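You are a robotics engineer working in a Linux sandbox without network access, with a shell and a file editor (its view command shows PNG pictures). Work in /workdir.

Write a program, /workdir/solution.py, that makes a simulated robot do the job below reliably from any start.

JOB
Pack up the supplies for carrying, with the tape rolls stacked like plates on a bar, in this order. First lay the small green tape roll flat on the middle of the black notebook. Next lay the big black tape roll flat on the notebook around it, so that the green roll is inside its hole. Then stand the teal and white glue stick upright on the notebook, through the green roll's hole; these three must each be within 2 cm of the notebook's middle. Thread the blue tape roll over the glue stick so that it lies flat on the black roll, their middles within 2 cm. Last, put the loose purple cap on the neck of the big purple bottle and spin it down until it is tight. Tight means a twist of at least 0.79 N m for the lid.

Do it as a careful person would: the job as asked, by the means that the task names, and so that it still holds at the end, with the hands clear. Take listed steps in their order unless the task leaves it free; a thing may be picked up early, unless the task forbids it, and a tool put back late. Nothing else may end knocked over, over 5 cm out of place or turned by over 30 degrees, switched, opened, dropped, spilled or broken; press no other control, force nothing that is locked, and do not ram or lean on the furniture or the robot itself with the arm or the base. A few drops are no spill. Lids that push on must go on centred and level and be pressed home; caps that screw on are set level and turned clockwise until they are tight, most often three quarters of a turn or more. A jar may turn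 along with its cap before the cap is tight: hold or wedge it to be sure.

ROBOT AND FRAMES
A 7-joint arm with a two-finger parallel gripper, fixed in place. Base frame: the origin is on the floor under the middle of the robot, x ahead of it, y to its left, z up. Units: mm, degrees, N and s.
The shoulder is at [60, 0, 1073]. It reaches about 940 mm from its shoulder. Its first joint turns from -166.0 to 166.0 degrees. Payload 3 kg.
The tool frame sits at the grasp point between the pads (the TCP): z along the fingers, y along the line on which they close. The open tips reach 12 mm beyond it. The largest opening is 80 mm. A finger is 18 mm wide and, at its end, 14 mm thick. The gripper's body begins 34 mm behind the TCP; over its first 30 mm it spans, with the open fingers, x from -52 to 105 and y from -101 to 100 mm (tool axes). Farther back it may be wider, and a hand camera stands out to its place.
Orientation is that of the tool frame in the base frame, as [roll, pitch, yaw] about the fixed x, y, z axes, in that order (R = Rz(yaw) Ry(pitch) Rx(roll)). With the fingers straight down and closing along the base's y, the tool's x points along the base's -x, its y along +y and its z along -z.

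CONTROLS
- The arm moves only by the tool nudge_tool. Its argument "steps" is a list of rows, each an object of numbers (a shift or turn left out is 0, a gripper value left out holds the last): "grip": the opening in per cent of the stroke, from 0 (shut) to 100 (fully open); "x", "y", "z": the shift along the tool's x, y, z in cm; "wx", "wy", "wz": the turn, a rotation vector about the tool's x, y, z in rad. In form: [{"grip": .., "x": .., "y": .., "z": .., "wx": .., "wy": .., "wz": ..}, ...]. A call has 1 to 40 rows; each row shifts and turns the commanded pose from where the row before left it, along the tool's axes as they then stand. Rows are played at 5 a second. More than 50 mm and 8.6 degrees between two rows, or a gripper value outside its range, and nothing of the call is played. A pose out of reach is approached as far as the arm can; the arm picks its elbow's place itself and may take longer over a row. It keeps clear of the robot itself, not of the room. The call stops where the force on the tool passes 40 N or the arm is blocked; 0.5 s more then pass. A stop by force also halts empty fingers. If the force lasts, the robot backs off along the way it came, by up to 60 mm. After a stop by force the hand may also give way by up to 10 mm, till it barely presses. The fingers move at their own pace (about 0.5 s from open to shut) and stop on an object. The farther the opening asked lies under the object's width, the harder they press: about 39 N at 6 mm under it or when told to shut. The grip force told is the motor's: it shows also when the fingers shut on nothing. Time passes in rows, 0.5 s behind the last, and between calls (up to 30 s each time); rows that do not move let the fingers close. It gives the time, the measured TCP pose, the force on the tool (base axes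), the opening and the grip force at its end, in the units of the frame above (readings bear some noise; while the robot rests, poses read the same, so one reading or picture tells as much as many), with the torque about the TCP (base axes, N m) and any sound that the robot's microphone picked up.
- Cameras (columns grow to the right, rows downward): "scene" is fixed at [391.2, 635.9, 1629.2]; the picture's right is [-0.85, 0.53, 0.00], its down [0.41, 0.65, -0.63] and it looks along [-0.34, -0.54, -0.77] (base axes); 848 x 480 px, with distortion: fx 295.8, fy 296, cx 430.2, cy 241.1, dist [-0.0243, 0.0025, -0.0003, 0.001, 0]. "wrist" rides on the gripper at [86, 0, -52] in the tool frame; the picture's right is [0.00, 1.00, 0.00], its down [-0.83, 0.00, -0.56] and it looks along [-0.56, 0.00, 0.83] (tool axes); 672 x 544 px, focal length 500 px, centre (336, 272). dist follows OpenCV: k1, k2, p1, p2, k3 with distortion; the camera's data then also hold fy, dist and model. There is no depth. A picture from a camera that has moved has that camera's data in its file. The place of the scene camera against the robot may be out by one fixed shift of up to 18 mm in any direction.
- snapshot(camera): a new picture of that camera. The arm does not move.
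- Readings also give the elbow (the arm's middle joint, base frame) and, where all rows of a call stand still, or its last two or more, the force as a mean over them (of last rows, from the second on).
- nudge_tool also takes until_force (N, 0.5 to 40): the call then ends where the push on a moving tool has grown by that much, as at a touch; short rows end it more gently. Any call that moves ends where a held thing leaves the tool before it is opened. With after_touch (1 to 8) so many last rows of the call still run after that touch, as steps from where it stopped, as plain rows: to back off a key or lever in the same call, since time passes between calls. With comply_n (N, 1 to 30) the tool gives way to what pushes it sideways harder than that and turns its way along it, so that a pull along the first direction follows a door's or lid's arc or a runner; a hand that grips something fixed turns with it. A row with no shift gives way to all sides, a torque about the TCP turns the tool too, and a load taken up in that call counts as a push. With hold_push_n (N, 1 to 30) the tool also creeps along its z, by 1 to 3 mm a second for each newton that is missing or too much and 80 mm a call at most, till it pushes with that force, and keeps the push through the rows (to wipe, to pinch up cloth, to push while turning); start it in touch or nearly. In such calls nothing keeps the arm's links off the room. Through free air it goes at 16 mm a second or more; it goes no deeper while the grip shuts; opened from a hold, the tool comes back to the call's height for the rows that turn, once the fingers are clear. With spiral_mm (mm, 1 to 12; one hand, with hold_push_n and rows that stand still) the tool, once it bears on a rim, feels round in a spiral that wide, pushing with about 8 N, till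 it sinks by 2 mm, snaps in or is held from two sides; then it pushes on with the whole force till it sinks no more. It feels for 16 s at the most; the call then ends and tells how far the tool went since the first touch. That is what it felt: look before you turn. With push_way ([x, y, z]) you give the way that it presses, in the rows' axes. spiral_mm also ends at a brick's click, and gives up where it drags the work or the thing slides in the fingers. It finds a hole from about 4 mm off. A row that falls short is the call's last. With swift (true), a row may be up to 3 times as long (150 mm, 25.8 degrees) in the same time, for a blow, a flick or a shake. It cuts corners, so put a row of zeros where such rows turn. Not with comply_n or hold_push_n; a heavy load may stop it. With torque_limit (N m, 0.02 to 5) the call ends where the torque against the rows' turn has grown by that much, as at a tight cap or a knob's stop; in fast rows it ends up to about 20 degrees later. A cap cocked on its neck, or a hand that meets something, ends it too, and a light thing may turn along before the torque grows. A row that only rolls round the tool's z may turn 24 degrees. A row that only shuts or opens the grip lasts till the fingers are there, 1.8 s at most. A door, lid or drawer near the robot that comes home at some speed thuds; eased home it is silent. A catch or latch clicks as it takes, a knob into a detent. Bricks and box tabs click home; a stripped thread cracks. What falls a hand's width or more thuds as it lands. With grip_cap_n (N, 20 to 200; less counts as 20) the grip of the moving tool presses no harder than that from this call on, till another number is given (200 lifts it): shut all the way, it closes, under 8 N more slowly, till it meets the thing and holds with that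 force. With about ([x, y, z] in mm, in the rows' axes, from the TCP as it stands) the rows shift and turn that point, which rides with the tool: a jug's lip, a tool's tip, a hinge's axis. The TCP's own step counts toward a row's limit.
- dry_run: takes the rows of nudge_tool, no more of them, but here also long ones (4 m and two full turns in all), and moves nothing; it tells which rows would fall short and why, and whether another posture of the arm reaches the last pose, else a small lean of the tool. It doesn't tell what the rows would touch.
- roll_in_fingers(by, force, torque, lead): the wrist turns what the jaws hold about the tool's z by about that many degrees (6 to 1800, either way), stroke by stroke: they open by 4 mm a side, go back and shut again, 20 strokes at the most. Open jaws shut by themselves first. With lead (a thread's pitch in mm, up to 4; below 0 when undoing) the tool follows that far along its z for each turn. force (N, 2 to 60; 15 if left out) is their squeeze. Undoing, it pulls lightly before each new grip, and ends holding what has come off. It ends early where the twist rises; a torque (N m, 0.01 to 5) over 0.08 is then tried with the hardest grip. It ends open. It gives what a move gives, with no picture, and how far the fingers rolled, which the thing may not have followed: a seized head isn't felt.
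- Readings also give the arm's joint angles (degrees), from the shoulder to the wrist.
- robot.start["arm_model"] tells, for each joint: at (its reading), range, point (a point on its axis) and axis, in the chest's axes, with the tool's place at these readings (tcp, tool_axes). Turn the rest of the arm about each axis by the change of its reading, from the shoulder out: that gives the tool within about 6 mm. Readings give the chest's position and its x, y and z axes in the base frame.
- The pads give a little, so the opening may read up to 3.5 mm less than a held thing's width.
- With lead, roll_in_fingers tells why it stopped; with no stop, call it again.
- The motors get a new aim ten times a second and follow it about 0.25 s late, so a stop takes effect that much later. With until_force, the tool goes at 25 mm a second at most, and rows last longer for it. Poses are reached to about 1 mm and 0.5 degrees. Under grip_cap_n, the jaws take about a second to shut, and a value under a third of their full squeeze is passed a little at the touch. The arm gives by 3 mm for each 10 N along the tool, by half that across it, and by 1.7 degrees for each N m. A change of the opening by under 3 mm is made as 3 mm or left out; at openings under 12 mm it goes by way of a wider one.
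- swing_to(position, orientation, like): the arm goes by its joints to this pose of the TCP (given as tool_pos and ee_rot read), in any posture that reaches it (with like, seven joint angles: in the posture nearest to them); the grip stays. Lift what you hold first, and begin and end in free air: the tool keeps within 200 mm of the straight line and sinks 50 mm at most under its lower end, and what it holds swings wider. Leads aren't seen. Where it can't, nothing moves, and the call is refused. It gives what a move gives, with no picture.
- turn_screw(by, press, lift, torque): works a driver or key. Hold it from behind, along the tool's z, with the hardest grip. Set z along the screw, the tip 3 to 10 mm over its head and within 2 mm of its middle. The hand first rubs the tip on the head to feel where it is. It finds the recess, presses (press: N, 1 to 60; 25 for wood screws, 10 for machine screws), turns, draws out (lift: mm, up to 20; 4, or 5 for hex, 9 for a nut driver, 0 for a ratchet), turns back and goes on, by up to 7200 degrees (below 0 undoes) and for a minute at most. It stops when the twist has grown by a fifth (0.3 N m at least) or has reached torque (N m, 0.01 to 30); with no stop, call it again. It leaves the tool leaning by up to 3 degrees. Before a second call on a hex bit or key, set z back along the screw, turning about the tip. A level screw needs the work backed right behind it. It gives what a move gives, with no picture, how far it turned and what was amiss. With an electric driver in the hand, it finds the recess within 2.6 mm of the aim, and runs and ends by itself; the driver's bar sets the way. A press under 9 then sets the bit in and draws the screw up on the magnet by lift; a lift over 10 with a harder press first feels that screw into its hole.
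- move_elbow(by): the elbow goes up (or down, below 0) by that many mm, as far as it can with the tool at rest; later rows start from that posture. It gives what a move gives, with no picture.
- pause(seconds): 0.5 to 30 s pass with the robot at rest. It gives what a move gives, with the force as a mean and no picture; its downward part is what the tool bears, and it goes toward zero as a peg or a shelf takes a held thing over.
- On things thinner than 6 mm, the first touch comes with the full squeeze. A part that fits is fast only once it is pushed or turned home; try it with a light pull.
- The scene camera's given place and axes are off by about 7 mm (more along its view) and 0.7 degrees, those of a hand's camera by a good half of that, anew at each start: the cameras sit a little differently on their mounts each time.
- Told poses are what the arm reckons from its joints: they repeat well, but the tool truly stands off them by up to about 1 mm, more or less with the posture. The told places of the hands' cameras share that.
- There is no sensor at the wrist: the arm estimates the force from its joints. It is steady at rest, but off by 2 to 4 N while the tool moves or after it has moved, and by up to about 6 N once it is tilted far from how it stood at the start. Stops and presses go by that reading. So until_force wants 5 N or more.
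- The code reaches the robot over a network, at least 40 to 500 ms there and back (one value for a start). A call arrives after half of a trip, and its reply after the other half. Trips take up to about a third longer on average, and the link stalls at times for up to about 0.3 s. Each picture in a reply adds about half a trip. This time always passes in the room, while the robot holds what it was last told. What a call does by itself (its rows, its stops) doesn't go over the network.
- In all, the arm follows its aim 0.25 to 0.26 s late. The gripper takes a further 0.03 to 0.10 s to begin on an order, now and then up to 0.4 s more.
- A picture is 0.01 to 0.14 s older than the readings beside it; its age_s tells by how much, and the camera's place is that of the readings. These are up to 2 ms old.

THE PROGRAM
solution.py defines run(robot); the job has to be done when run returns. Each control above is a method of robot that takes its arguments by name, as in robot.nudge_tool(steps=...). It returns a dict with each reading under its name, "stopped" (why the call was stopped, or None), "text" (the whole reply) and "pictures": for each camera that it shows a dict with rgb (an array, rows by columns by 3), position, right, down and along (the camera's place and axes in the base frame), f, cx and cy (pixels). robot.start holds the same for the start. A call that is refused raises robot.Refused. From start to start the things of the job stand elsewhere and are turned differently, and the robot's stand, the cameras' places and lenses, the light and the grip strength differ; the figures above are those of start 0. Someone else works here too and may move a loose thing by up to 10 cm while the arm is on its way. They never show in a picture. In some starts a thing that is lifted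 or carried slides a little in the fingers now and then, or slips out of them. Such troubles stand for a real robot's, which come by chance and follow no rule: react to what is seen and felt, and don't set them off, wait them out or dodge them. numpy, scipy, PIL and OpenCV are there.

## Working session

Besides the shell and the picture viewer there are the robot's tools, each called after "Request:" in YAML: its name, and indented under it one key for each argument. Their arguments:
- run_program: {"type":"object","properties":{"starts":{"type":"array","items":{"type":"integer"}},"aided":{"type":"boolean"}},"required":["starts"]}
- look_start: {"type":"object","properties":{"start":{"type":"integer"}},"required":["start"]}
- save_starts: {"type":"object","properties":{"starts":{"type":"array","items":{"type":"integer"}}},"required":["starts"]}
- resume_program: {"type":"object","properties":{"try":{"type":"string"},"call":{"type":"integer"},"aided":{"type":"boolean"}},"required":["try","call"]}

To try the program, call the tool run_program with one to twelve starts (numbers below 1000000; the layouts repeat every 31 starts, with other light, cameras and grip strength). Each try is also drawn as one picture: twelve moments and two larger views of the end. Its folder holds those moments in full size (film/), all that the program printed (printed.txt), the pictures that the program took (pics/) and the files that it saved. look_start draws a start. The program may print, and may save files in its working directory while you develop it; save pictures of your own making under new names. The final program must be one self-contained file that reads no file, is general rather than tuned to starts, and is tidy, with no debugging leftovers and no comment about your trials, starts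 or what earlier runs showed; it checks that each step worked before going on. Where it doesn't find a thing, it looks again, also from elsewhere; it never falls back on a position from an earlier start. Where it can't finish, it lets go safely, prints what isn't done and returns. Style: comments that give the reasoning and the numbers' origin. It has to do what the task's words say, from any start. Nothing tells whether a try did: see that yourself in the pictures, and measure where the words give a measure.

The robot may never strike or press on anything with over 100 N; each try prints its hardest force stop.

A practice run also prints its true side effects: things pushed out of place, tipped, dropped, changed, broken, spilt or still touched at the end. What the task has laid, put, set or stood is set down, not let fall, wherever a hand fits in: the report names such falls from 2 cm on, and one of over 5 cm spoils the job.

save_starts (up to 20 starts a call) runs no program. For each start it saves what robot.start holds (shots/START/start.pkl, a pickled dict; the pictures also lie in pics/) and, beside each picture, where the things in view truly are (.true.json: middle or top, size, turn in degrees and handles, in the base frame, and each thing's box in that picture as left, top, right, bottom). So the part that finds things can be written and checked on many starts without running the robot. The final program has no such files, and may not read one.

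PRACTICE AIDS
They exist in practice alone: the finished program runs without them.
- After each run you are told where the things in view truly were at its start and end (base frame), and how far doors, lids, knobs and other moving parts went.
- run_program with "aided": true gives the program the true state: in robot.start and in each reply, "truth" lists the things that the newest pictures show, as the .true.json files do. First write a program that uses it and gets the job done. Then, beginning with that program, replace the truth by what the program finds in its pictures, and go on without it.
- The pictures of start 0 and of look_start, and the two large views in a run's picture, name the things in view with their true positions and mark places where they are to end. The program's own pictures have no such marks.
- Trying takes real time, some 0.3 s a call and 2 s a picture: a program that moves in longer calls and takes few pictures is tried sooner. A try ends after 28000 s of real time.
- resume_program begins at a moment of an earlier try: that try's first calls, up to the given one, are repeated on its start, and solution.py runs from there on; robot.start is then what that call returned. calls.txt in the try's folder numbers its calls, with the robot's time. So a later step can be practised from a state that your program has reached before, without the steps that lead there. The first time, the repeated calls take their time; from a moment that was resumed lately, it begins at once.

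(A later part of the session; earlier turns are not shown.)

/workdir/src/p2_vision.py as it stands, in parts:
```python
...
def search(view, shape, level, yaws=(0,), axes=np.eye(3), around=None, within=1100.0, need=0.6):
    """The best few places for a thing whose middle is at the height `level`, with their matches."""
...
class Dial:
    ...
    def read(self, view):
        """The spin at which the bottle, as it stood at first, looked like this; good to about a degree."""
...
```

View /tmp/a.png

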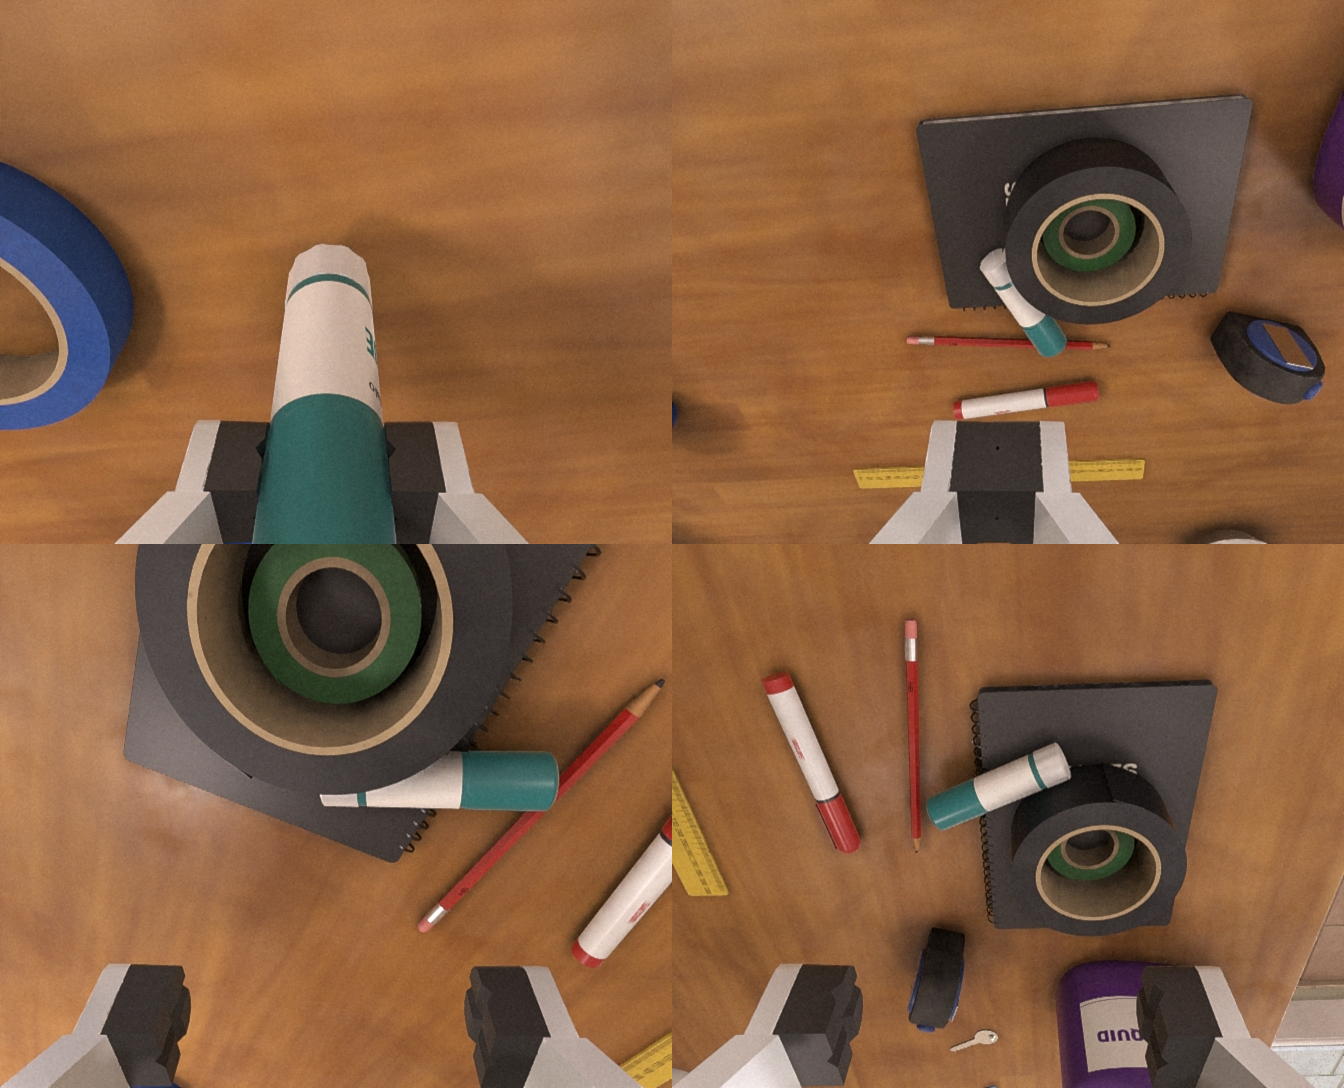

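```bash
cd /workdir && for d in runs/*; do if [ -f $d/trace.txt ]; then n=$(grep -c "LET_GO" $d/trace.txt); s=$(grep -E "TROUBLE" $d/trace.txt | head -3 | cut -c1-90 | tr '\n' ';'); echo "$d letgo=$n $s"; fi; done; grep -l "left the tool" runs/*/printed.txt
```

```text
runs/025_start6 letgo=0 
runs/027_start6 letgo=6  118  185.8 TROUBLE in travel there is no free way for the arm; 152  237.2 TROUBLE in set_down the cap does not go down to its place;
runs/036_start0 letgo=5 
runs/036_start1 letgo=6   90  132.4 TROUBLE in travel stopped in row 5: the held thing left the tool; the commande; 105  150.3 TROUBLE in take the glue stick slid in the fingers; 152  216.9 TROUBLE in travel stopped in row 14: the held thing left the tool; the command;
runs/036_start13 letgo=5 
runs/036_start19 letgo=6   79  107.4 TROUBLE in set_down the black tape roll does not go down to its place;
runs/036_start3 letgo=5   98  177.5 TROUBLE in take stopped in row 3: the held thing left the tool; the commanded ;
runs/036_start4 letgo=5 
runs/038_start37 letgo=1 
runs/038_start50 letgo=1 
runs/040_start35 letgo=1 
runs/040_start44 letgo=1 
runs/040_start50 letgo=1  199  341.3 TROUBLE in screw_down the cap is not tight yet;
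runs/040_start56 letgo=1 
runs/042_start36 letgo=1 
runs/042_start50 letgo=1 
runs/042_start56 letgo=1 
runs/042_start58 letgo=1 
runs/045_start10 letgo=5  100  153.0 TROUBLE in travel stopped in row 6: the held thing left the tool; the commande;
runs/045_start11 letgo=5 
runs/045_start12 letgo=2   81  126.8 TROUBLE in travel stopped in row 11: the held thing left the tool; the command; 110  165.7 TROUBLE in take the glue stick is never where it was just seen; 138  197.6 TROUBLE in take the glue stick is never where it was just seen;
runs/045_start14 letgo=5 
runs/045_start15 letgo=5 
runs/045_start16 letgo=5   35   60.1 TROUBLE in take stopped in row 3: the held thing left the tool; the commanded ; 363  604.1 TROUBLE in screw_down the cap is not tight yet; 492  910.8 TROUBLE in screw_down the cap is not tight yet;
runs/045_start18 letgo=6   85  133.8 TROUBLE in take the glue stick slid in the fingers;
runs/045_start9 letgo=5 
runs/018_start19/printed.txt
runs/019_start1/printed.txt
runs/019_start19/printed.txt
runs/019_start3/printed.txt
runs/036_start1/printed.txt
runs/036_start3/printed.txt
runs/045_start10/printed.txt
runs/045_start12/printed.txt
runs/045_start16/printed.txt
```

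```bash
cd /workdir && for r in "036_start1 84,175" "036_start3 90,125" "045_start10 95,125" "045_start18 78,100"; do set -- $r; echo "== $1"; IFS=, read a b <<< "$2"; awk -v a=$a -v b=$b '$1>=a && $1<=b' runs/$1/trace.txt | cut -c1-170; done; for d in 018_start19 019_start1 019_start19 019_start3; do echo == $d; grep -B4 -A4 "left the tool" runs/$d/printed.txt | cut -c1-200 | head -30; done
```

```text
== 036_start1
  84  123.0   see glue True [525.8 196.7 959.1] tilt 0 m 0.90 sh 1.00 lvl 910.6 err [-0.2  1.7  1.1] ttilt 0
  89  130.0   load glue [-0.2 -0.3 23.2] tilt 0 w 24.1 err [-0.6  1.6  0.4] ttilt 0
  90  132.4 TROUBLE in travel stopped in row 5: the held thing left the tool; the commanded pose is now the measured one
  90  132.4 RECOVER
  91  134.1 HUNT glue
  93  136.9 travel [ 438.7  239.9 1179.5    0.     0.     0. ] elbow -68
  94  136.9   see glue True [525.6 242.1 959.1] tilt 0 m 0.87 sh 1.00 lvl 910.6 err [-0.4  1.1  1.1] ttilt 0
  94  136.9 TAKE glue
  94  136.9 grasp glue [525.6 242.1 982.6   8.5   0.    0. ] gap 28
  96  141.0 travel [ 525.6  242.1 1064.6    8.5    0.     0. ] elbow -14
  98  141.9   see glue True [525.2 242.  959.1] tilt 0 m 0.88 sh 1.00 lvl 910.6 err [-0.8  1.   1.1] ttilt 0
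 100  143.5   see glue True [524.9 241.8 959.1] tilt 0 m 0.88 sh 1.00 lvl 910.6 err [-1.1  0.8  1.1] ttilt 0
 105  150.3   load glue [ 0.2  0.3 40.6] tilt 0 w 23.8 err [ 0.2  1.3 -0.5] ttilt 1
 105  150.3 TROUBLE in take the glue stick slid in the fingers
 105  150.3 RECOVER
 105  150.3 PUT_BACK
 107  153.4 touch -0.6 z 999.0 [1.0, 0.2, 1.9]
 107  153.4 LET_GO
 109  156.3 HUNT glue
 111  159.7 travel [ 436.3  196.2 1178.8    0.     0.     0. ] elbow -42
 112  159.7   see glue True [524.2 243.1 959.1] tilt 0 m 0.86 sh 1.00 lvl 910.6 err [0.2 1.1 1.1] ttilt 0
 112  159.7 TAKE glue
 112  159.7 grasp glue [524.2 243.1 982.6   8.4   0.    0. ] gap 26
 114  163.7 travel [ 524.2  243.1 1064.6    8.4    0.     0. ] elbow -6
 116  164.6   see glue True [524.2 242.9 959.1] tilt 0 m 0.88 sh 1.00 lvl 910.6 err [0.2 0.9 1.1] ttilt 0
 118  166.1   see glue True [524.2 242.9 959.1] tilt 0 m 0.90 sh 1.00 lvl 910.6 err [0.2 0.9 1.1] ttilt 0
 123  172.7   load glue [ 0.   0.5 24.6] tilt 0 w 23.8 err [0.2 2.2 0.7] ttilt 0
 124  175.7 travel [ 482.2  392.9 1068.7   17.     0.1    0.1] elbow 4
 125  175.7   load glue [ 0.   0.5 24.6] tilt 1 w 23.8 err [-0.5  1.9  0.9] ttilt 0
 125  175.7   see green True [461.1 357.8 933.1] tilt 0 m 0.91 sh 0.92 lvl 910.6 err [0.1 1.8 1.1] ttilt 0
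 126  177.6 travel [ 461.6  357.6 1068.7   18.2    0.1    0.1] elbow -1
 127  177.6   load glue [ 0.   0.5 24.6] tilt 0 w 23.8 err [-0.   1.5  0.6] ttilt 0
 127  177.6   see green True [460.7 357.7 933.1] tilt 0 m 0.94 sh 0.60 lvl 910.6 err [-0.3  1.7  1.1] ttilt 0
 128  178.9 place glue [461.2 357.5 996.7  18.2   0.1   0.1] gap 52
 129  182.6 touch 20.3 z 1017.0 [-0.6, 2.5, 0.7]
 131  186.1 travel [ 481.3  392.1 1068.7   17.     0.1    0.1] elbow 3
 132  186.1   load glue [ 0.   0.5 24.6] tilt 1 w 23.8 err [-0.3  1.5  0.2] ttilt 0
 132  186.1   see green True [461.  357.8 933.1] tilt 0 m 0.92 sh 0.90 lvl 910.6 err [-0.   1.8  1.1] ttilt 0
 133  188.1 travel [ 461.5  357.5 1068.7   18.2    0.1    0.1] elbow -1
 134  188.1   load glue [ 0.   0.5 24.6] tilt 0 w 23.8 err [-0.1  1.2  0.8] ttilt 0
 134  188.1   see green True [460.6 357.7 933.1] tilt 0 m 0.93 sh 0.60 lvl 910.6 err [-0.4  1.7  1.1] ttilt 0
 135  189.5 place glue [461.1 357.5 996.7  18.2   0.1   0.1] gap 51
 136  194.1 touch 0.2 z 996.9 [-0.1, -0.9, 3.0]
 136  194.1 LET_GO
 140  198.2   see glue True [461.4 357.3 972.1] tilt 0 m 0.60 sh 1.00 lvl 910.6 err [-0.6  0.3  1.1] ttilt 0
 140  198.2 TAKE blue
 140  198.2 grasp blue [798.7  75.  929.8  18.2   0.    0. ] gap 46
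 142  204.2 travel [ 798.7   75.  1035.6   18.2    0.     0. ] elbow 32
 144  205.1   see blue True [817.8  31.9 923. ] tilt 0 m 1.00 sh 1.00 lvl 910.5 err [0.8 1.9 1. ] ttilt 0
 146  206.7   see blue True [817.9  31.8 923. ] tilt 0 m 1.00 sh 0.64 lvl 910.5 err [0.9 1.8 1. ] ttilt 0
 151  212.4   load blue [ -0.9 -46.    8.5] tilt 1 w 16.2 err [-0.2  1.5  0.2] ttilt 0
 152  216.9 TROUBLE in travel stopped in row 14: the held thing left the tool; the commanded pose is now the measured one
 152  216.9 RECOVER
 153  218.6 HUNT blue
 154  220.8 travel [ 477.   258.1 1143.4    0.     0.     0. ] elbow -9
 155  220.8   see blue True [590.8 275.2 922.9] tilt 0 m 0.97 sh 1.00 lvl 910.4 err [-0.2  1.2  0.9] ttilt 0
 155  220.8 TAKE blue
 155  220.8 grasp blue [609.9 232.3 930.4   1.1   0.    0. ] gap 34
 157  225.2 travel [ 609.9  232.3 1035.4    1.1    0.     0. ] elbow 9
 159  226.1   see blue True [590.7 275.5 923. ] tilt 0 m 0.99 sh 1.00 lvl 910.5 err [-0.3  1.5  1. ] ttilt 0
 161  227.7   see blue True [590.8 275.4 922.9] tilt 0 m 1.00 sh 0.53 lvl 910.4 err [-0.2  1.4  0.9] ttilt 0
 166  233.4   load blue [ 0.  46.6  7.5] tilt 0 w 17.5 err [-0.9  1.7  0.5] ttilt 0
 167  237.8 travel [ 432.8  378.1 1063.3    2.6    0.1   -0.1] elbow -1
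 168  237.8   load blue [ 0.  46.6  7.5] tilt 0 w 17.5 err [-1.1  1.1  0.6] ttilt 0
 168  237.8   see glue True [461.1 357.9 971.9] tilt 0 m 0.70 sh 0.89 lvl 910.4 err [-0.9  0.9  0.9] ttilt 0
 169  240.0 travel [ 499.5  318.5 1063.3   12.1    0.1   -0.1] elbow -1
 170  240.0   load blue [ 0.  46.6  7.5] tilt 0 w 17.8 err [-1.2  1.   0.8] ttilt 0
 171  241.2 place blue [499.5 318.5 991.3  12.1   0.1  -0.1] gap 100
 172  246.0 touch 0.1 z 991.4 [2.2, 1.2, 1.4]
 172  246.0 LET_GO
== 036_start3
  90  166.3 travel [ 583.1  141.5 1034.4   20.9    0.     0. ] elbow 3
  92  167.5   see blue True [608.9 100.5 922. ] tilt 0 m 1.00 sh 1.00 lvl 909.5 err [-0.1  0.5 -0. ] ttilt 0
  94  169.8   see blue True [609.5 100.4 922. ] tilt 0 m 1.00 sh 0.57 lvl 909.5 err [ 0.5  0.4 -0. ] ttilt 0
  98  177.5 TROUBLE in take stopped in row 3: the held thing left the tool; the commanded pose is now the measured one
  98  177.5 RECOVER
  99  179.4 HUNT blue
 100  181.9 travel [ 511.3   82.4 1142.4    0.     0.     0. ] elbow -42
 101  181.9   see blue True [607.9 103.8 922.1] tilt 0 m 0.96 sh 1.00 lvl 909.6 err [-0.1  1.8  0.1] ttilt 0
 101  181.9 TAKE blue
 101  181.9 grasp blue [617.7  57.8 929.6   6.1   0.    0. ] gap 47
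 103  187.1 travel [ 617.7   57.8 1034.6    6.1    0.     0. ] elbow 11
 105  188.2   see blue True [608.3 103.4 922.6] tilt 0 m 1.00 sh 1.00 lvl 910.1 err [0.3 1.4 0.6] ttilt 0
 107  190.5   see blue True [608.7 102.9 922.8] tilt 0 m 1.00 sh 0.60 lvl 910.3 err [0.7 0.9 0.8] ttilt 0
 112  197.7   load blue [-0.2 47.3  9.6] tilt 0 w 15.8 err [ 2.5  1.5 -2.7] ttilt 0
 113  203.3 travel [ 378.3  394.1 1065.2   -3.     0.2    0. ] elbow -3
 114  203.3   load blue [-0.2 47.3  9.6] tilt 0 w 15.8 err [ 1.3  2.4 -2.6] ttilt 1
 114  203.3   see glue True [404.  372.8 971.8] tilt 0 m 0.64 sh 1.00 lvl 910.3 err [-1.  -0.2  0.8] ttilt 0
 115  206.3 travel [ 444.3  333.8 1065.2    7.1    0.2    0. ] elbow -5
 116  206.3   load blue [-0.2 47.3  9.6] tilt 1 w 15.8 err [ 0.4  2.5 -2.8] ttilt 1
 117  208.3 place blue [444.3 333.8 993.2   7.1   0.2   0. ] gap 46
 118  213.3 touch -2.4 z 990.8 [-1.4, 0.8, -0.9]
 118  213.3 LET_GO
 122  218.1   see blue True [410.  364.3 983.8] tilt 0 m 0.99 sh 0.83 lvl 910.3 err [0.  0.3 0.8] ttilt 0
 122  218.1 TAKE cap
 122  218.1 grasp cap [139.7 610.2 930.1 -46.6   0.    0. ] gap 12
 124  225.0 travel [ 139.7  610.2 1035.3  -46.6    0.     0. ] elbow -16
== 045_start10
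  99  150.4   load blue [  0.3 -46.5   7.8] tilt 1 w 17.4 err [-0.2  0.   0.2] ttilt 0
 100  153.0 TROUBLE in travel stopped in row 6: the held thing left the tool; the commanded pose is now the measured one
 100  153.0 RECOVER
 101  154.7 HUNT blue
 102  157.0 travel [ 607.5  162.8 1143.1    0.     0.     0. ] elbow 2
 103  157.0   see blue True [697.3 173.1 922.2] tilt 0 m 0.97 sh 1.00 lvl 909.7 err [0.3 0.1 0.2] ttilt 0
 103  157.0 TAKE blue
 103  157.0 grasp blue [707.1 127.1 929.7   0.9   0.    0. ] gap 30
 105  161.1 travel [ 707.1  127.1 1034.7    0.9    0.     0. ] elbow 25
 107  162.1   see blue True [697.7 173.4 922.3] tilt 0 m 0.99 sh 1.00 lvl 909.8 err [0.7 0.4 0.3] ttilt 0
 109  163.8   see blue True [697.8 173.7 922.3] tilt 0 m 0.99 sh 0.54 lvl 909.8 err [0.8 0.7 0.3] ttilt 0
 114  169.8   load blue [-0.6 46.9  7.3] tilt 0 w 17.7 err [-0.2  1.  -0.5] ttilt 0
 115  174.0 travel [ 590.1  401.2 1062.6  -49.     0.    -0.2] elbow 16
 116  174.0   load blue [-0.6 46.9  7.3] tilt 1 w 15.7 err [-0.   1.2  0.8] ttilt 0
 116  174.0   see glue True [585.  367.9 971.3] tilt 0 m 0.61 sh 1.00 lvl 909.8 err [0.  0.9 0.3] ttilt 0
 117  176.2 travel [ 571.1  313.9 1062.6  -43.5    0.    -0.2] elbow 10
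 118  176.2   load blue [-0.6 46.9  7.3] tilt 0 w 15.7 err [0.1 2.  0.4] ttilt 0
 119  177.5 place blue [571.1 313.9 990.6 -43.5   0.   -0.2] gap 28
 120  182.1 touch 0.9 z 991.5 [-1.6, -1.1, -1.8]
 120  182.1 LET_GO
 124  186.1   see blue True [581.8 359.1 983.3] tilt 0 m 0.99 sh 0.83 lvl 909.8 err [-0.2  0.1  0.3] ttilt 0
 124  186.1 TAKE cap
 124  186.1 grasp cap [247.1 572.9 928.9 -47.9   0.    0. ] gap 12
== 045_start18
  78  125.3   see glue True [625.8 121.1 957.7] tilt 0 m 0.82 sh 1.00 lvl 909.2 err [-1.2  0.1 -0.3] ttilt 0
  80  126.9   see glue True [625.9 121.1 957.7] tilt 0 m 0.83 sh 1.00 lvl 909.2 err [-1.1  0.1 -0.3] ttilt 0
  85  133.8   load glue [-0.2  0.2 45.1] tilt 1 w 23.6 err [-0.7 -0.4 -0. ] ttilt 0
  85  133.8 TROUBLE in take the glue stick slid in the fingers
  85  133.8 RECOVER
  85  133.8 PUT_BACK
  87  136.5 touch 0.4 z 1003.1 [-1.2, 0.6, 1.0]
  87  136.5 LET_GO
  89  139.4 HUNT glue
  90  141.5 travel [ 528.2  100.4 1178.5    0.     0.     0. ] elbow -14
  91  141.5   see glue True [625.6 120.6 957.7] tilt 0 m 0.83 sh 1.00 lvl 909.2 err [-1.4 -0.4 -0.3] ttilt 0
  91  141.5 TAKE glue
  91  141.5 grasp glue [625.6 120.6 981.2  12.    0.    0. ] gap 75
  93  145.3 travel [ 625.6  120.6 1063.2   12.     0.     0. ] elbow 5
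  95  146.2   see glue True [626.  120.8 957.7] tilt 0 m 0.82 sh 1.00 lvl 909.2 err [-1.  -0.2 -0.3] ttilt 0
  97  147.7   see glue True [626.1 120.8 957.7] tilt 0 m 0.80 sh 1.00 lvl 909.2 err [-0.9 -0.2 -0.3] ttilt 0
== 018_start19
look blue t 92.1 [750.  63. 922.] tilt 0 in tool [ -0.3 -46.   87.2] w 38.9 Fz 0.2 z 1008.9 
look blue t 93.1 [750.  63. 922.] tilt 0 in tool [ -0.3 -46.2  52.1] w 38.9 Fz 0.3 z 973.8 
gripped blue t 96.5 [748.  63. 923.] tilt 0 in tool [  1.8 -46.5  10.7] w 15.7 Fz 1.0 z 933.4 
lifted blue t 97.4 [749.  64. 943.] tilt 0 in tool [  1.3 -45.6  11. ] w 15.7 Fz -1.7 z 953.7 
up blue t 98.7 [758.  57. 927.] tilt 5 in tool [ -7.4 -53.2  67.1] w 0.0 Fz 0.7 z 993.9 stopped in row 2: the held thing left the tool; the commande
LOST blue
lost blue t 98.7 [758.  58. 922.] tilt 0 in tool [ -7.5 -52.2  72.1] w 0.0 Fz 0.7 z 993.9 stopped in row 2: the held thing left the tool; the commande
  way 1 top 1265.0 0.0s
look bottle t 109.2 [ 238.  745. 1051.] tilt 0 in tool [ 86.6   1.3 195.3] w 79.8 Fz -0.6 z 1264.6 
  pick [212. 608. 934. -15.   0.  -8.] 31.1
  way 2 top 1089.0 0.0s
== 019_start1
look blue t 112.5 [817.  30. 922.] tilt 0 in tool [ -0.5 -46.6  86.4] w 39.3 Fz 3.3 z 1008.5 
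look blue t 113.8 [817.  30. 922.] tilt 0 in tool [ -1.1 -46.6  51.1] w 39.3 Fz 2.1 z 973.2 
gripped blue t 117.8 [816.  29. 923.] tilt 0 in tool [  0.2 -47.1  10.6] w 18.5 Fz 1.5 z 933.4 
lifted blue t 118.9 [816.  28. 943.] tilt 0 in tool [  0.2 -48.1  11. ] w 18.5 Fz -2.7 z 953.8 
up blue t 120.4 [818.  53. 923.] tilt 0 in tool [ -2.5 -23.   70.9] w 0.0 Fz -2.0 z 993.8 stopped in row 2: the held thing left the tool; the commande
LOST blue
lost blue t 120.4 [818.  53. 922.] tilt 0 in tool [ -2.5 -23.   71.9] w 0.0 Fz -2.0 z 993.8 stopped in row 2: the held thing left the tool; the commande
  pick [814.7  99.9 932.   -3.5   0.    0. ] 50.0
  way 1 top 1007.0 0.0s
look blue t 126.8 [818.  53. 922.] tilt 0 in tool [ -0.3 -47.7  84.8] w 39.9 Fz 0.8 z 1006.9 
look blue t 128.0 [818.  53. 922.] tilt 0 in tool [ -0.3 -46.6  50.6] w 39.9 Fz 1.6 z 972.7 
== 019_start19
  way 1 top 1053.0 0.0s
STOP ]
chest position: [-0.1, -0.0, 1073.0]
chest axes: [[1.0, 0.0001, 0.0], [-0.0001, 1.0, 0.0], [0.0, 0.0, 1.0]]
stopped in row 4: the held thing left the tool; the commanded pose is now the measured one
  ELBOW 39 [41.7, 31.9, -18.2, 91.7, 10.6, 30.0, 1.3] -> [41.7, 31.9, -18.2, 91.7, 10.6, 30.1, 1.3] dt 0.9 [0.1 0.  0.4] chest axes: [[1.0, 0.0, 0.0], [0.0, 1.0, 0.0], [0.0, 0.0, 1.0]]
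over black t 64.3 [812. 350. 934.] tilt 0 in tool [ -6.3  -7.8 107. ] w 0.0 Fz 0.7 z 1025.4 
  way 1 top 1053.0 0.0s
LOST black
== 019_start3
  pick [367.5 402.2 973.9  -4.9   0.    0. ] 51.2
  way 1 top 1044.0 0.0s
STOP st position: [0.1, 0.0, 1073.2]
chest axes: [[1.0, 0.0, 0.0001], [0.0, 1.0, 0.0001], [-0.0001, -0.0001, 1.0]]
stopped in row 1: the held thing left the tool; the commanded pose is now the measured one
over black t 87.9 [700. 344. 934.] tilt 0 in tool [ -7.6 -51.1  78.6] w 0.0 Fz 0.3 z 1012.4 stopped in row 1: the held thing left the tool; the commande
  way 1 top 1044.0 0.0s
LOST black
lost black t 91.3 [700. 344. 934.] tilt 0 in tool [-181.6 -285.1  109.9] w 0.0 Fz -0.8 z 1044.0 
  pick [677.4 386.  950.   -3.8   0.    0. ] 60.1
```

```bash
cd /workdir && awk '$1>=140 && $1<=420' runs/045_start16/trace.txt | cut -c1-190 | head -90; echo; awk '/SCREW_DOWN/{f=1} f' runs/045_start14/trace.txt | cut -c1-190 | tail -14
```

```text
 140  186.2   load cap [-1.   0.2  2.1] tilt 0 w 56.5 err [-0.5 -0.9 -0.3] ttilt 0
 141  190.9 travel [ 403.5  588.9 1235.6  -11.6    0.1   -4. ] elbow 4
 142  190.9   load cap [-1.   0.2  2.1] tilt 0 w 56.5 err [-1.  -1.  -0.7] ttilt 0
 142  190.9   see mouth True [ 359.8  628.1 1162.3] tilt 0 m 0.99 sh 1.00 lvl 909.8 err [ 0.8 -0.9 -0.2] ttilt 0
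 143  192.2 travel [ 359.4  627.  1234.8   -4.4    0.1   -4. ] elbow 1
 144  192.2   load cap [-1.   0.2  2.1] tilt 0 w 56.5 err [-0.3 -1.  -0.4] ttilt 0
 144  192.2   see mouth True [ 359.2  628.8 1162.3] tilt 0 m 0.99 sh 0.61 lvl 909.8 err [ 0.2 -0.2 -0.2] ttilt 0
 145  193.6 place cap [ 359.   627.6 1180.8    7.6    0.1   -4. ] gap 12
 146  197.3 touch 0.4 z 1181.2 [0.0, -0.3, 2.4]
 146  197.3 LET_GO
 148  199.9 SCREW_DOWN
 149  200.9 travel [ 359.2  628.8 1230.8    0.     0.    -2. ] elbow -2
 151  204.4 touch -15.4 z 1165.4 [0.4, -0.9, 2.1]
 167  216.5   cap grip_cap [ 358.8  629.2 1165.1   13.8    0.1   -0.5] F [-0.3, 0.7, 12.1] Tz -0.02 w 57.1 B [359.0, 629.0] -46.0 0 lid 1179.0 0 rel 244.0 
 169  218.1   dial -14.00 spin -14.1 Fz 14.3 Tz 0.16 defl 7.2 z 1164.8 Byaw -46.0 rel 272.0
 176  226.6   cap grip_cap [ 358.8  629.3 1164.8   13.7    0.1   -0.2] F [-0.7, 1.0, 12.0] Tz 0.05 w 57.4 B [359.0, 629.0] -46.0 0 lid 1179.0 0 rel 272.0 
 178  228.2   dial -14.00 spin -14.2 Fz 10.4 Tz 0.07 defl 6.0 z 1164.5 Byaw -46.0 rel 299.0
 185  237.1   cap grip_cap [ 358.9  629.2 1164.6   13.9    0.1   -0.4] F [-0.1, 1.5, 11.8] Tz 0.0 w 57.4 B [359.0, 629.0] -46.0 0 lid 1179.0 0 rel 299.0 
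 187  238.7   dial -14.00 spin -14.1 Fz 11.5 Tz 0.03 defl 7.3 z 1164.3 Byaw -46.0 rel 327.0
 194  247.0   cap grip_cap [ 359.   629.1 1164.2   13.8   -0.1   -0.3] F [-0.8, 0.8, 11.7] Tz 0.06 w 57.4 B [359.0, 629.0] -46.0 0 lid 1179.0 0 rel 327.0 
 196  248.6   dial -13.75 spin -13.9 Fz 10.3 Tz 0.07 defl 6.1 z 1163.9 Byaw -46.0 rel 355.0
 203  257.0   cap grip_cap [ 359.1  629.1 1163.9   13.9   -0.    -0.3] F [-2.0, 0.2, 12.2] Tz -0.03 w 57.4 B [359.0, 629.0] -46.0 0 lid 1178.0 0 rel 355.0 
 205  258.6   dial -14.00 spin -13.9 Fz 7.9 Tz 0.05 defl 5.1 z 1163.6 Byaw -46.0 rel 23.0
 212  267.2   cap grip_cap [ 358.9  629.3 1163.4   13.7   -0.    -0.3] F [-1.5, 0.9, 10.6] Tz 0.07 w 57.1 B [359.0, 629.0] -46.0 0 lid 1178.0 0 rel 23.0 
 214  268.8   dial -14.00 spin -14.1 Fz 10.7 Tz 0.02 defl 5.7 z 1163.1 Byaw -46.0 rel 50.0
 221  277.3   cap grip_cap [ 358.9  629.4 1163.3   13.8   -0.1    0. ] F [1.2, 0.6, 11.8] Tz -0.04 w 56.8 B [359.0, 629.0] -46.0 0 lid 1178.0 0 rel 50.0 
 223  278.9   dial -14.00 spin -14.1 Fz 11.9 Tz -0.08 defl 6.6 z 1163.0 Byaw -46.0 rel 78.0
 230  287.6   cap grip_cap [ 358.9  629.3 1162.8   13.7   -0.2   -0.2] F [1.0, 0.2, 12.0] Tz 0.11 w 56.5 B [359.0, 629.0] -46.0 0 lid 1177.0 0 rel 78.0 
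 232  289.2   dial -13.75 spin -13.8 Fz 13.1 Tz 0.1 defl 6.7 z 1162.6 Byaw -46.0 rel 106.0
 239  298.0   cap grip_cap [ 359.   629.1 1162.8   13.8    0.    -0.3] F [0.9, 0.2, 10.8] Tz 0.03 w 56.3 B [359.0, 628.0] -46.0 0 lid 1177.0 0 rel 106.0 
 241  299.6   dial -12.00 spin -13.5 Fz 11.0 Tz 0.41 defl 5.9 z 1162.6 Byaw -47.0 rel 132.0
 248  308.2   cap grip_cap [ 358.8  629.3 1162.4   13.6    0.1   -0.3] F [1.4, 0.0, 10.9] Tz 0.0 w 56.0 B [359.0, 629.0] -47.0 0 lid 1177.0 0 rel 132.0 
 250  309.8   dial 14.25 spin -13.7 Fz 11.2 Tz 0.21 defl 7.4 z 1162.4 Byaw -74.0 rel 133.0
 255  316.7 TIGHTEN
 261  323.1   cap grip_cap [ 359.2  629.5 1162.4   10.     0.    -0.4] F [1.6, 1.3, 11.5] Tz 0.01 w 56.8 B [359.0, 629.0] -46.0 0 lid 1177.0 0 rel 133.0 
 266  327.6   dial 10.25 spin -6.9 Fz 35.5 Tz 0.58 defl 22.0 z 1162.3 Byaw -63.0 rel 133.0
 280  380.5   dial 15.25 spin -7.4 Fz 31.9 Tz 0.25 defl 19.8 z 1162.2 Byaw -69.0 rel 130.0
 286  387.9 TIGHTEN
 291  393.5   cap grip_cap [ 360.1  629.7 1162.4   10.1   -0.    -0.5] F [1.2, -0.7, 11.8] Tz 0.03 w 57.1 B [360.0, 629.0] -47.0 0 lid 1177.0 0 rel 130.0 
 296  398.0   dial 8.00 spin -7.1 Fz 30.9 Tz 0.46 defl 18.7 z 1162.3 Byaw -61.0 rel 133.0
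 304  450.8   dial 12.00 spin -7.3 Fz 32.3 Tz 0.22 defl 19.9 z 1162.4 Byaw -65.0 rel 131.0
 309  457.6 TIGHTEN
 314  463.2   cap grip_cap [ 360.7  629.8 1162.5    9.9    0.    -0.4] F [1.0, -0.7, 11.4] Tz 0.07 w 57.1 B [361.0, 630.0] -47.0 0 lid 1177.0 0 rel 130.0 
 319  467.7   dial 8.00 spin -7.2 Fz 31.5 Tz 0.35 defl 20.9 z 1162.3 Byaw -61.0 rel 133.0
 329  522.0   dial 11.75 spin -7.2 Fz 33.0 Tz 0.28 defl 21.5 z 1162.2 Byaw -65.0 rel 130.0
 336  530.2 TIGHTEN
 342  536.8   cap grip_cap [ 360.   630.4 1162.3    9.9    0.    -0.4] F [-0.1, -0.6, 10.9] Tz -0.05 w 56.8 B [360.0, 630.0] -47.0 0 lid 1177.0 0 rel 130.0 
 347  541.3   dial 8.00 spin -6.8 Fz 31.9 Tz 0.45 defl 21.9 z 1162.4 Byaw -61.0 rel 133.0
 354  593.3   dial 5.75 spin -7.1 Fz 32.3 Tz 0.45 defl 21.7 z 1162.2 Byaw -59.0 rel 137.0
 363  604.1 TROUBLE in screw_down the cap is not tight yet
 363  604.1 RECOVER
 365  606.1 SCREW_DOWN
 366  607.2 travel [ 359.2  628.8 1230.8    0.     0.    -2. ] elbow -7
 368  610.8 touch -18.4 z 1162.4 [-0.1, -1.2, 1.1]
 383  621.9   cap grip_cap [ 359.5  628.  1162.4   14.    -0.1   -0. ] F [-1.2, -0.6, 8.8] Tz -0.01 w 56.8 B [360.0, 630.0] -47.0 0 lid 1177.0 0 rel 137.0 
 385  623.4   dial 13.50 spin -13.2 Fz 9.4 Tz 0.2 defl 5.7 z 1162.4 Byaw -74.0 rel 137.0
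 390  628.9 TIGHTEN
 395  634.3   cap grip_cap [ 359.2  627.8 1162.3   10.2    0.1   -0.3] F [2.4, -0.5, 12.0] Tz -0.08 w 56.3 B [360.0, 629.0] -47.0 0 lid 1177.0 0 rel 137.0 
 400  638.9   dial 10.00 spin -6.9 Fz 30.7 Tz 0.51 defl 19.5 z 1162.2 Byaw -64.0 rel 137.0
 409  692.5   dial 14.75 spin -7.3 Fz 32.4 Tz 0.22 defl 21.2 z 1162.1 Byaw -69.0 rel 131.0
 415  699.9 TIGHTEN
 420  705.3   cap grip_cap [ 359.7  627.9 1162.4   10.3   -0.1   -0.2] F [1.6, -1.6, 11.1] Tz 0.04 w 56.8 B [360.0, 629.0] -47.0 0 lid 1177.0 0 rel 131.0 

 215  347.9   cap grip_cap [ 325.   580.1 1163.3   13.9    0.    -0.5] F [0.1, -0.8, 10.8] Tz 0.1 w 56.8 B [325.0, 580.0] 45.0 0 lid 1177.0 0 rel 218.0 
 217  349.9   dial -14.25 spin -14.0 Fz 9.4 Tz 0.09 defl 5.8 z 1163.0 Byaw 45.0 rel 246.0
 224  361.4   cap grip_cap [ 325.1  580.2 1162.6   14.    -0.1   -0.5] F [0.8, -0.5, 12.3] Tz 0.14 w 56.4 B [325.0, 580.0] 45.0 0 lid 1177.0 0 rel 246.0 
 226  363.2   dial -12.75 spin -13.2 Fz 11.2 Tz 0.39 defl 5.5 z 1162.3 Byaw 44.0 rel 272.0
 233  375.4   cap grip_cap [ 325.2  580.2 1162.6   14.1   -0.    -0.5] F [-0.2, 0.5, 12.1] Tz 0.07 w 56.1 B [325.0, 580.0] 44.0 0 lid 1177.0 0 rel 272.0 
 235  377.4   dial 11.25 spin -13.5 Fz 14.9 Tz 0.49 defl 6.9 z 1162.5 Byaw 20.0 rel 275.0
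 241  388.0 TIGHTEN
 245  394.2   cap grip_cap [ 325.7  580.2 1162.4   10.1    0.1   -0.5] F [1.1, 0.1, 10.1] Tz 0.11 w 56.4 B [326.0, 580.0] 44.0 0 lid 1177.0 0 rel 275.0 
 250  399.9   dial 6.00 spin -6.9 Fz 33.4 Tz 0.59 defl 19.7 z 1162.5 Byaw 32.0 rel 280.0
 257  454.3   dial 0.50 spin -6.9 Fz 33.6 Tz 0.59 defl 19.3 z 1162.1 Byaw 38.0 rel 287.0
 262  462.7 TIGHTEN
 267  470.3   cap grip_cap [ 325.3  580.7 1162.3   10.1    0.1   -0.5] F [-1.5, -0.5, 11.0] Tz -0.12 w 57.4 B [325.0, 580.0] 45.0 0 lid 1177.0 0 rel 287.0 
 271  475.0   dial 10.00 spin -6.9 Fz 31.3 Tz 0.35 defl 19.0 z 1162.4 Byaw 28.0 rel 287.0
 279  530.6   dial 7.50 spin -7.4 Fz 34.1 Tz 0.31 defl 19.7 z 1162.3 Byaw 30.0 rel 288.0
```

```bash
cd /workdir && python3 - <<'E'
import re,glob
for d in sorted(glob.glob('runs/04[025]_*')):
    try: t=open(d+'/trace.txt').read()
    except: continue
    print(d)
    seat=None
    m=re.search(r'cap grip_cap .* rel ([\d.]+)',t)
    if not m: continue
    seat=(float(m.group(1))+240)%360
    for blk in t.split('TIGHTEN')[1:]:
        g=re.search(r'cap grip_cap \[([^\]]*)\].*B \[([^\]]*)\] (\S+) .* rel ([\d.]+)',blk)
        ds=re.findall(r'dial (\S+) spin (\S+) Fz (\S+) Tz (\S+) .* Byaw (\S+) rel (\S+)',blk)[:2]
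        if not g: continue
        p=lambda r:(float(r)-seat+180)%360-180
        print('   hand',' '.join(g.group(1).split()[:2]),'B',g.group(2),g.group(3),'past',p(g.group(4)),'|',' | '.join('dial %s F %s Tz %s yaw %s past %s'%(x[0],x[2],x[3],x[4],p(x[5])) for x in ds))
E
```

```text
runs/040_start35
   hand 570.2 527.2 B 570.0, 526.0 123.0 past 7.0 | dial 3.50 F 27.8 Tz 0.32 yaw 113.0 past 14.0 | dial 3.00 F 30.8 Tz 0.33 yaw 113.0 past 14.0
runs/040_start44
   hand 319.8 690.6 B 319.0, 686.0 127.0 past 10.0 | dial 7.50 F 27.3 Tz 0.52 yaw 112.0 past 12.0 | dial 2.75 F 32.5 Tz 0.61 yaw 116.0 past 16.0
runs/040_start50
   hand 238.8 744.6 B 239.0, 747.0 -35.0 past 8.0 | dial 4.75 F 29.7 Tz 0.58 yaw -48.0 past 13.0 | dial 6.25 F 2.5 Tz 0.38 yaw -50.0 past 13.0
   hand 238.5 742.8 B 238.0, 741.0 -36.0 past 9.0 | dial 7.00 F 30.7 Tz 0.78 yaw -50.0 past 13.0 | dial 8.00 F 29.3 Tz 0.7 yaw -51.0 past 13.0
runs/040_start56
   hand 315.2 665.9 B 315.0, 665.0 125.0 past 11.0 | dial 5.25 F 27.6 Tz 0.62 yaw 113.0 past 15.0 | dial 2.50 F 31.2 Tz 0.26 yaw 115.0 past 17.0
runs/042_start36
   hand 431.2 613.8 B 431.0, 614.0 45.0 past 12.0 | dial 5.00 F 31.4 Tz 0.62 yaw 33.0 past 16.0 | dial -2.25 F 30.0 Tz 0.46 yaw 40.0 past 20.0
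   hand 432.2 613.9 B 433.0, 614.0 45.0 past 21.0 | dial 9.75 F 28.2 Tz 0.37 yaw 28.0 past 21.0 | dial 7.75 F 31.5 Tz 0.3 yaw 30.0 past 23.0
runs/042_start50
   hand 239. 744.3 B 239.0, 746.0 -35.0 past 6.0 | dial 3.00 F 34.2 Tz 0.83 yaw -45.0 past 13.0 | dial 11.50 F 31.0 Tz 0.72 yaw -54.0 past 9.0
   hand 238.7 744.7 B 239.0, 747.0 -36.0 past 8.0 | dial 9.25 F 30.8 Tz 0.57 yaw -52.0 past 10.0 | dial 3.50 F 29.4 Tz 0.42 yaw -46.0 past 17.0
   hand 238.7 744.4 B 239.0, 746.0 -36.0 past 17.0 | dial 9.50 F 29.3 Tz 0.72 yaw -52.0 past 18.0 | dial 3.50 F 29.3 Tz 0.5 yaw -46.0 past 18.0
runs/042_start56
   hand 314.7 665.6 B 315.0, 665.0 125.0 past 10.0 | dial 4.75 F 34.0 Tz 0.51 yaw 114.0 past 16.0 | dial -1.25 F 33.9 Tz 0.53 yaw 119.0 past 22.0
   hand 315.8 665.8 B 316.0, 665.0 125.0 past 22.0 | dial 10.00 F 30.5 Tz 0.18 yaw 108.0 past 22.0 | dial 5.75 F 32.3 Tz 0.39 yaw 112.0 past 24.0
runs/042_start58
   hand 481.8 572. B 482.0, 570.0 141.0 past 10.0 | dial 5.50 F 3.4 Tz 0.2 yaw 131.0 past 16.0 | dial -0.75 F 32.5 Tz 0.62 yaw 138.0 past 21.0
   hand 482.2 571.7 B 483.0, 571.0 142.0 past 21.0 | dial 10.00 F 32.9 Tz 0.51 yaw 126.0 past 22.0 | dial 11.25 F 31.0 Tz 0.7 yaw 124.0 past 22.0
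   hand 482.3 573. B 482.0, 571.0 142.0 past 22.0 | dial 10.50 F 30.0 Tz 0.47 yaw 125.0 past 23.0 | dial 11.25 F 28.8 Tz 0.15 yaw 124.0 past 23.0
   hand 482.3 572.7 B 482.0, 570.0 142.0 past 23.0 | dial 10.50 F 29.4 Tz 0.49 yaw 125.0 past 23.0 | dial 10.75 F 27.9 Tz 0.49 yaw 124.0 past 23.0
runs/045_start10
   hand 428.7 516.1 B 428.0, 514.0 156.0 past 11.0 | dial 5.50 F 4.6 Tz -0.05 yaw 150.0 past 16.0 | dial -1.25 F 31.3 Tz 0.31 yaw 158.0 past 22.0
   hand 428.1 517.1 B 427.0, 515.0 157.0 past 22.0 | dial 9.50 F 33.1 Tz 0.6 yaw 140.0 past 22.0 | dial 7.50 F 2.1 Tz -0.08 yaw 141.0 past 23.0
runs/045_start11
   hand 312.3 605.1 B 312.0, 604.0 -26.0 past 7.0 | dial 3.50 F 33.2 Tz 0.82 yaw -37.0 past 13.0 | dial -2.25 F 32.6 Tz 0.65 yaw -31.0 past 22.0
   hand 312.3 605. B 312.0, 604.0 -27.0 past 21.0 | dial 10.00 F 34.1 Tz 0.67 yaw -43.0 past 22.0 | dial 7.25 F 34.1 Tz 0.51 yaw -41.0 past 24.0
runs/045_start12
runs/045_start14
   hand 325.7 580.2 B 326.0, 580.0 44.0 past 11.0 | dial 6.00 F 33.4 Tz 0.59 yaw 32.0 past 16.0 | dial 0.50 F 33.6 Tz 0.59 yaw 38.0 past 23.0
   hand 325.3 580.7 B 325.0, 580.0 45.0 past 23.0 | dial 10.00 F 31.3 Tz 0.35 yaw 28.0 past 23.0 | dial 7.50 F 34.1 Tz 0.31 yaw 30.0 past 24.0
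runs/045_start15
   hand 327.8 603.2 B 328.0, 602.0 -52.0 past -2.0 | dial 1.50 F 30.7 Tz 0.59 yaw -57.0 past 10.0 | dial -9.00 F 31.4 Tz 0.65 yaw -46.0 past 21.0
   hand 328. 603.4 B 328.0, 602.0 -48.0 past 21.0 | dial 9.25 F 32.7 Tz 0.5 yaw -65.0 past 20.0 | dial 6.50 F 29.7 Tz 0.66 yaw -63.0 past 22.0
runs/045_start16
   hand 359.2 629.5 B 359.0, 629.0 -46.0 past 9.0 | dial 10.25 F 35.5 Tz 0.58 yaw -63.0 past 9.0 | dial 15.25 F 31.9 Tz 0.25 yaw -69.0 past 6.0
   hand 360.1 629.7 B 360.0, 629.0 -47.0 past 6.0 | dial 8.00 F 30.9 Tz 0.46 yaw -61.0 past 9.0 | dial 12.00 F 32.3 Tz 0.22 yaw -65.0 past 7.0
   hand 360.7 629.8 B 361.0, 630.0 -47.0 past 6.0 | dial 8.00 F 31.5 Tz 0.35 yaw -61.0 past 9.0 | dial 11.75 F 33.0 Tz 0.28 yaw -65.0 past 6.0
   hand 360. 630.4 B 360.0, 630.0 -47.0 past 6.0 | dial 8.00 F 31.9 Tz 0.45 yaw -61.0 past 9.0 | dial 5.75 F 32.3 Tz 0.45 yaw -59.0 past 13.0
   hand 359.2 627.8 B 360.0, 629.0 -47.0 past 13.0 | dial 10.00 F 30.7 Tz 0.51 yaw -64.0 past 13.0 | dial 14.75 F 32.4 Tz 0.22 yaw -69.0 past 7.0
   hand 359.7 627.9 B 360.0, 629.0 -47.0 past 7.0 | dial 10.00 F 32.1 Tz 0.5 yaw -63.0 past 8.0 | dial 14.00 F 31.8 Tz 0.28 yaw -69.0 past 5.0
   hand 359.5 627.7 B 360.0, 629.0 -49.0 past 4.0 | dial 8.50 F 29.7 Tz 0.36 yaw -62.0 past 8.0 | dial 12.50 F 32.1 Tz 0.24 yaw -67.0 past 6.0
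   hand 360.1 628.6 B 361.0, 631.0 -48.0 past 6.0 | dial 9.00 F 31.8 Tz 0.29 yaw -63.0 past 8.0 | dial 11.00 F 31.0 Tz 0.45 yaw -65.0 past 8.0
   hand 357.8 629.5 B 359.0, 631.0 -47.0 past 10.0 | dial 9.75 F 29.0 Tz 0.58 yaw -64.0 past 10.0 | dial 13.75 F 30.3 Tz 0.29 yaw -68.0 past 7.0
   hand 359.1 628.5 B 360.0, 630.0 -47.0 past 7.0 | dial 9.50 F 29.7 Tz 0.32 yaw -64.0 past 8.0 | dial 12.75 F 30.7 Tz 0.16 yaw -67.0 past 7.0
   hand 358.7 628.7 B 360.0, 631.0 -47.0 past 7.0 | dial 9.50 F 29.2 Tz 0.43 yaw -63.0 past 8.0 | dial 12.75 F 32.4 Tz 0.29 yaw -67.0 past 6.0
   hand 357.7 629.3 B 359.0, 632.0 -47.0 past 7.0 | dial 9.00 F 28.5 Tz 0.35 yaw -63.0 past 8.0 | dial 12.00 F 31.7 Tz 0.35 yaw -66.0 past 7.0
   hand 359.4 628.4 B 361.0, 632.0 -48.0 past 7.0 | dial 9.50 F 31.0 Tz 0.65 yaw -64.0 past 8.0 | dial 14.50 F 31.5 Tz 0.16 yaw -70.0 past 4.0
   hand 359.8 628.2 B 361.0, 632.0 -64.0 past -11.0 | dial 9.25 F 29.7 Tz 0.3 yaw -64.0 past 6.0 | dial 11.50 F 29.4 Tz 0.23 yaw -66.0 past 6.0
   hand 359.1 628.3 B 361.0, 633.0 -48.0 past 6.0 | dial 9.00 F 29.4 Tz 0.25 yaw -64.0 past 7.0 | dial 13.25 F 31.5 Tz 0.25 yaw -68.0 past 6.0
   hand 359.3 628.3 B 361.0, 633.0 -57.0 past -4.0 | dial 8.75 F 29.8 Tz 0.35 yaw -64.0 past 6.0 | dial 12.25 F 31.3 Tz 0.09 yaw -67.0 past 6.0
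   hand 359.8 628. B 361.0, 633.0 -57.0 past 7.0 | dial 3.25 F 32.2 Tz 0.47 yaw -66.0 past 14.0 | dial -2.25 F 31.3 Tz 0.31 yaw -61.0 past 17.0
   hand 360.4 628. B 362.0, 632.0 -57.0 past 17.0 | dial 10.75 F 28.7 Tz 0.4 yaw -74.0 past 17.0 | dial 5.75 F 30.8 Tz 0.41 yaw -69.0 past 23.0
runs/045_start18
   hand 345.1 627.8 B 346.0, 629.0 146.0 past 10.0 | dial 6.25 F 31.0 Tz 0.65 yaw 133.0 past 14.0 | dial -3.00 F 33.1 Tz 0.66 yaw 142.0 past 22.0
   hand 344.9 628.7 B 346.0, 630.0 146.0 past 22.0 | dial 10.00 F 31.8 Tz 0.7 yaw 129.0 past 22.0 | dial 11.00 F 32.8 Tz 0.46 yaw 128.0 past 23.0
runs/045_start9
   hand 182.9 579.6 B 183.0, 580.0 47.0 past 7.0 | dial 3.50 F 33.8 Tz 0.66 yaw 37.0 past 13.0 | dial -6.50 F 33.4 Tz 0.49 yaw 47.0 past 20.0
   hand 182.6 579.7 B 183.0, 579.0 48.0 past 20.0 | dial 8.75 F 31.3 Tz 0.57 yaw 31.0 past 20.0 | dial 7.75 F 33.0 Tz 0.54 yaw 32.0 past 22.0
```

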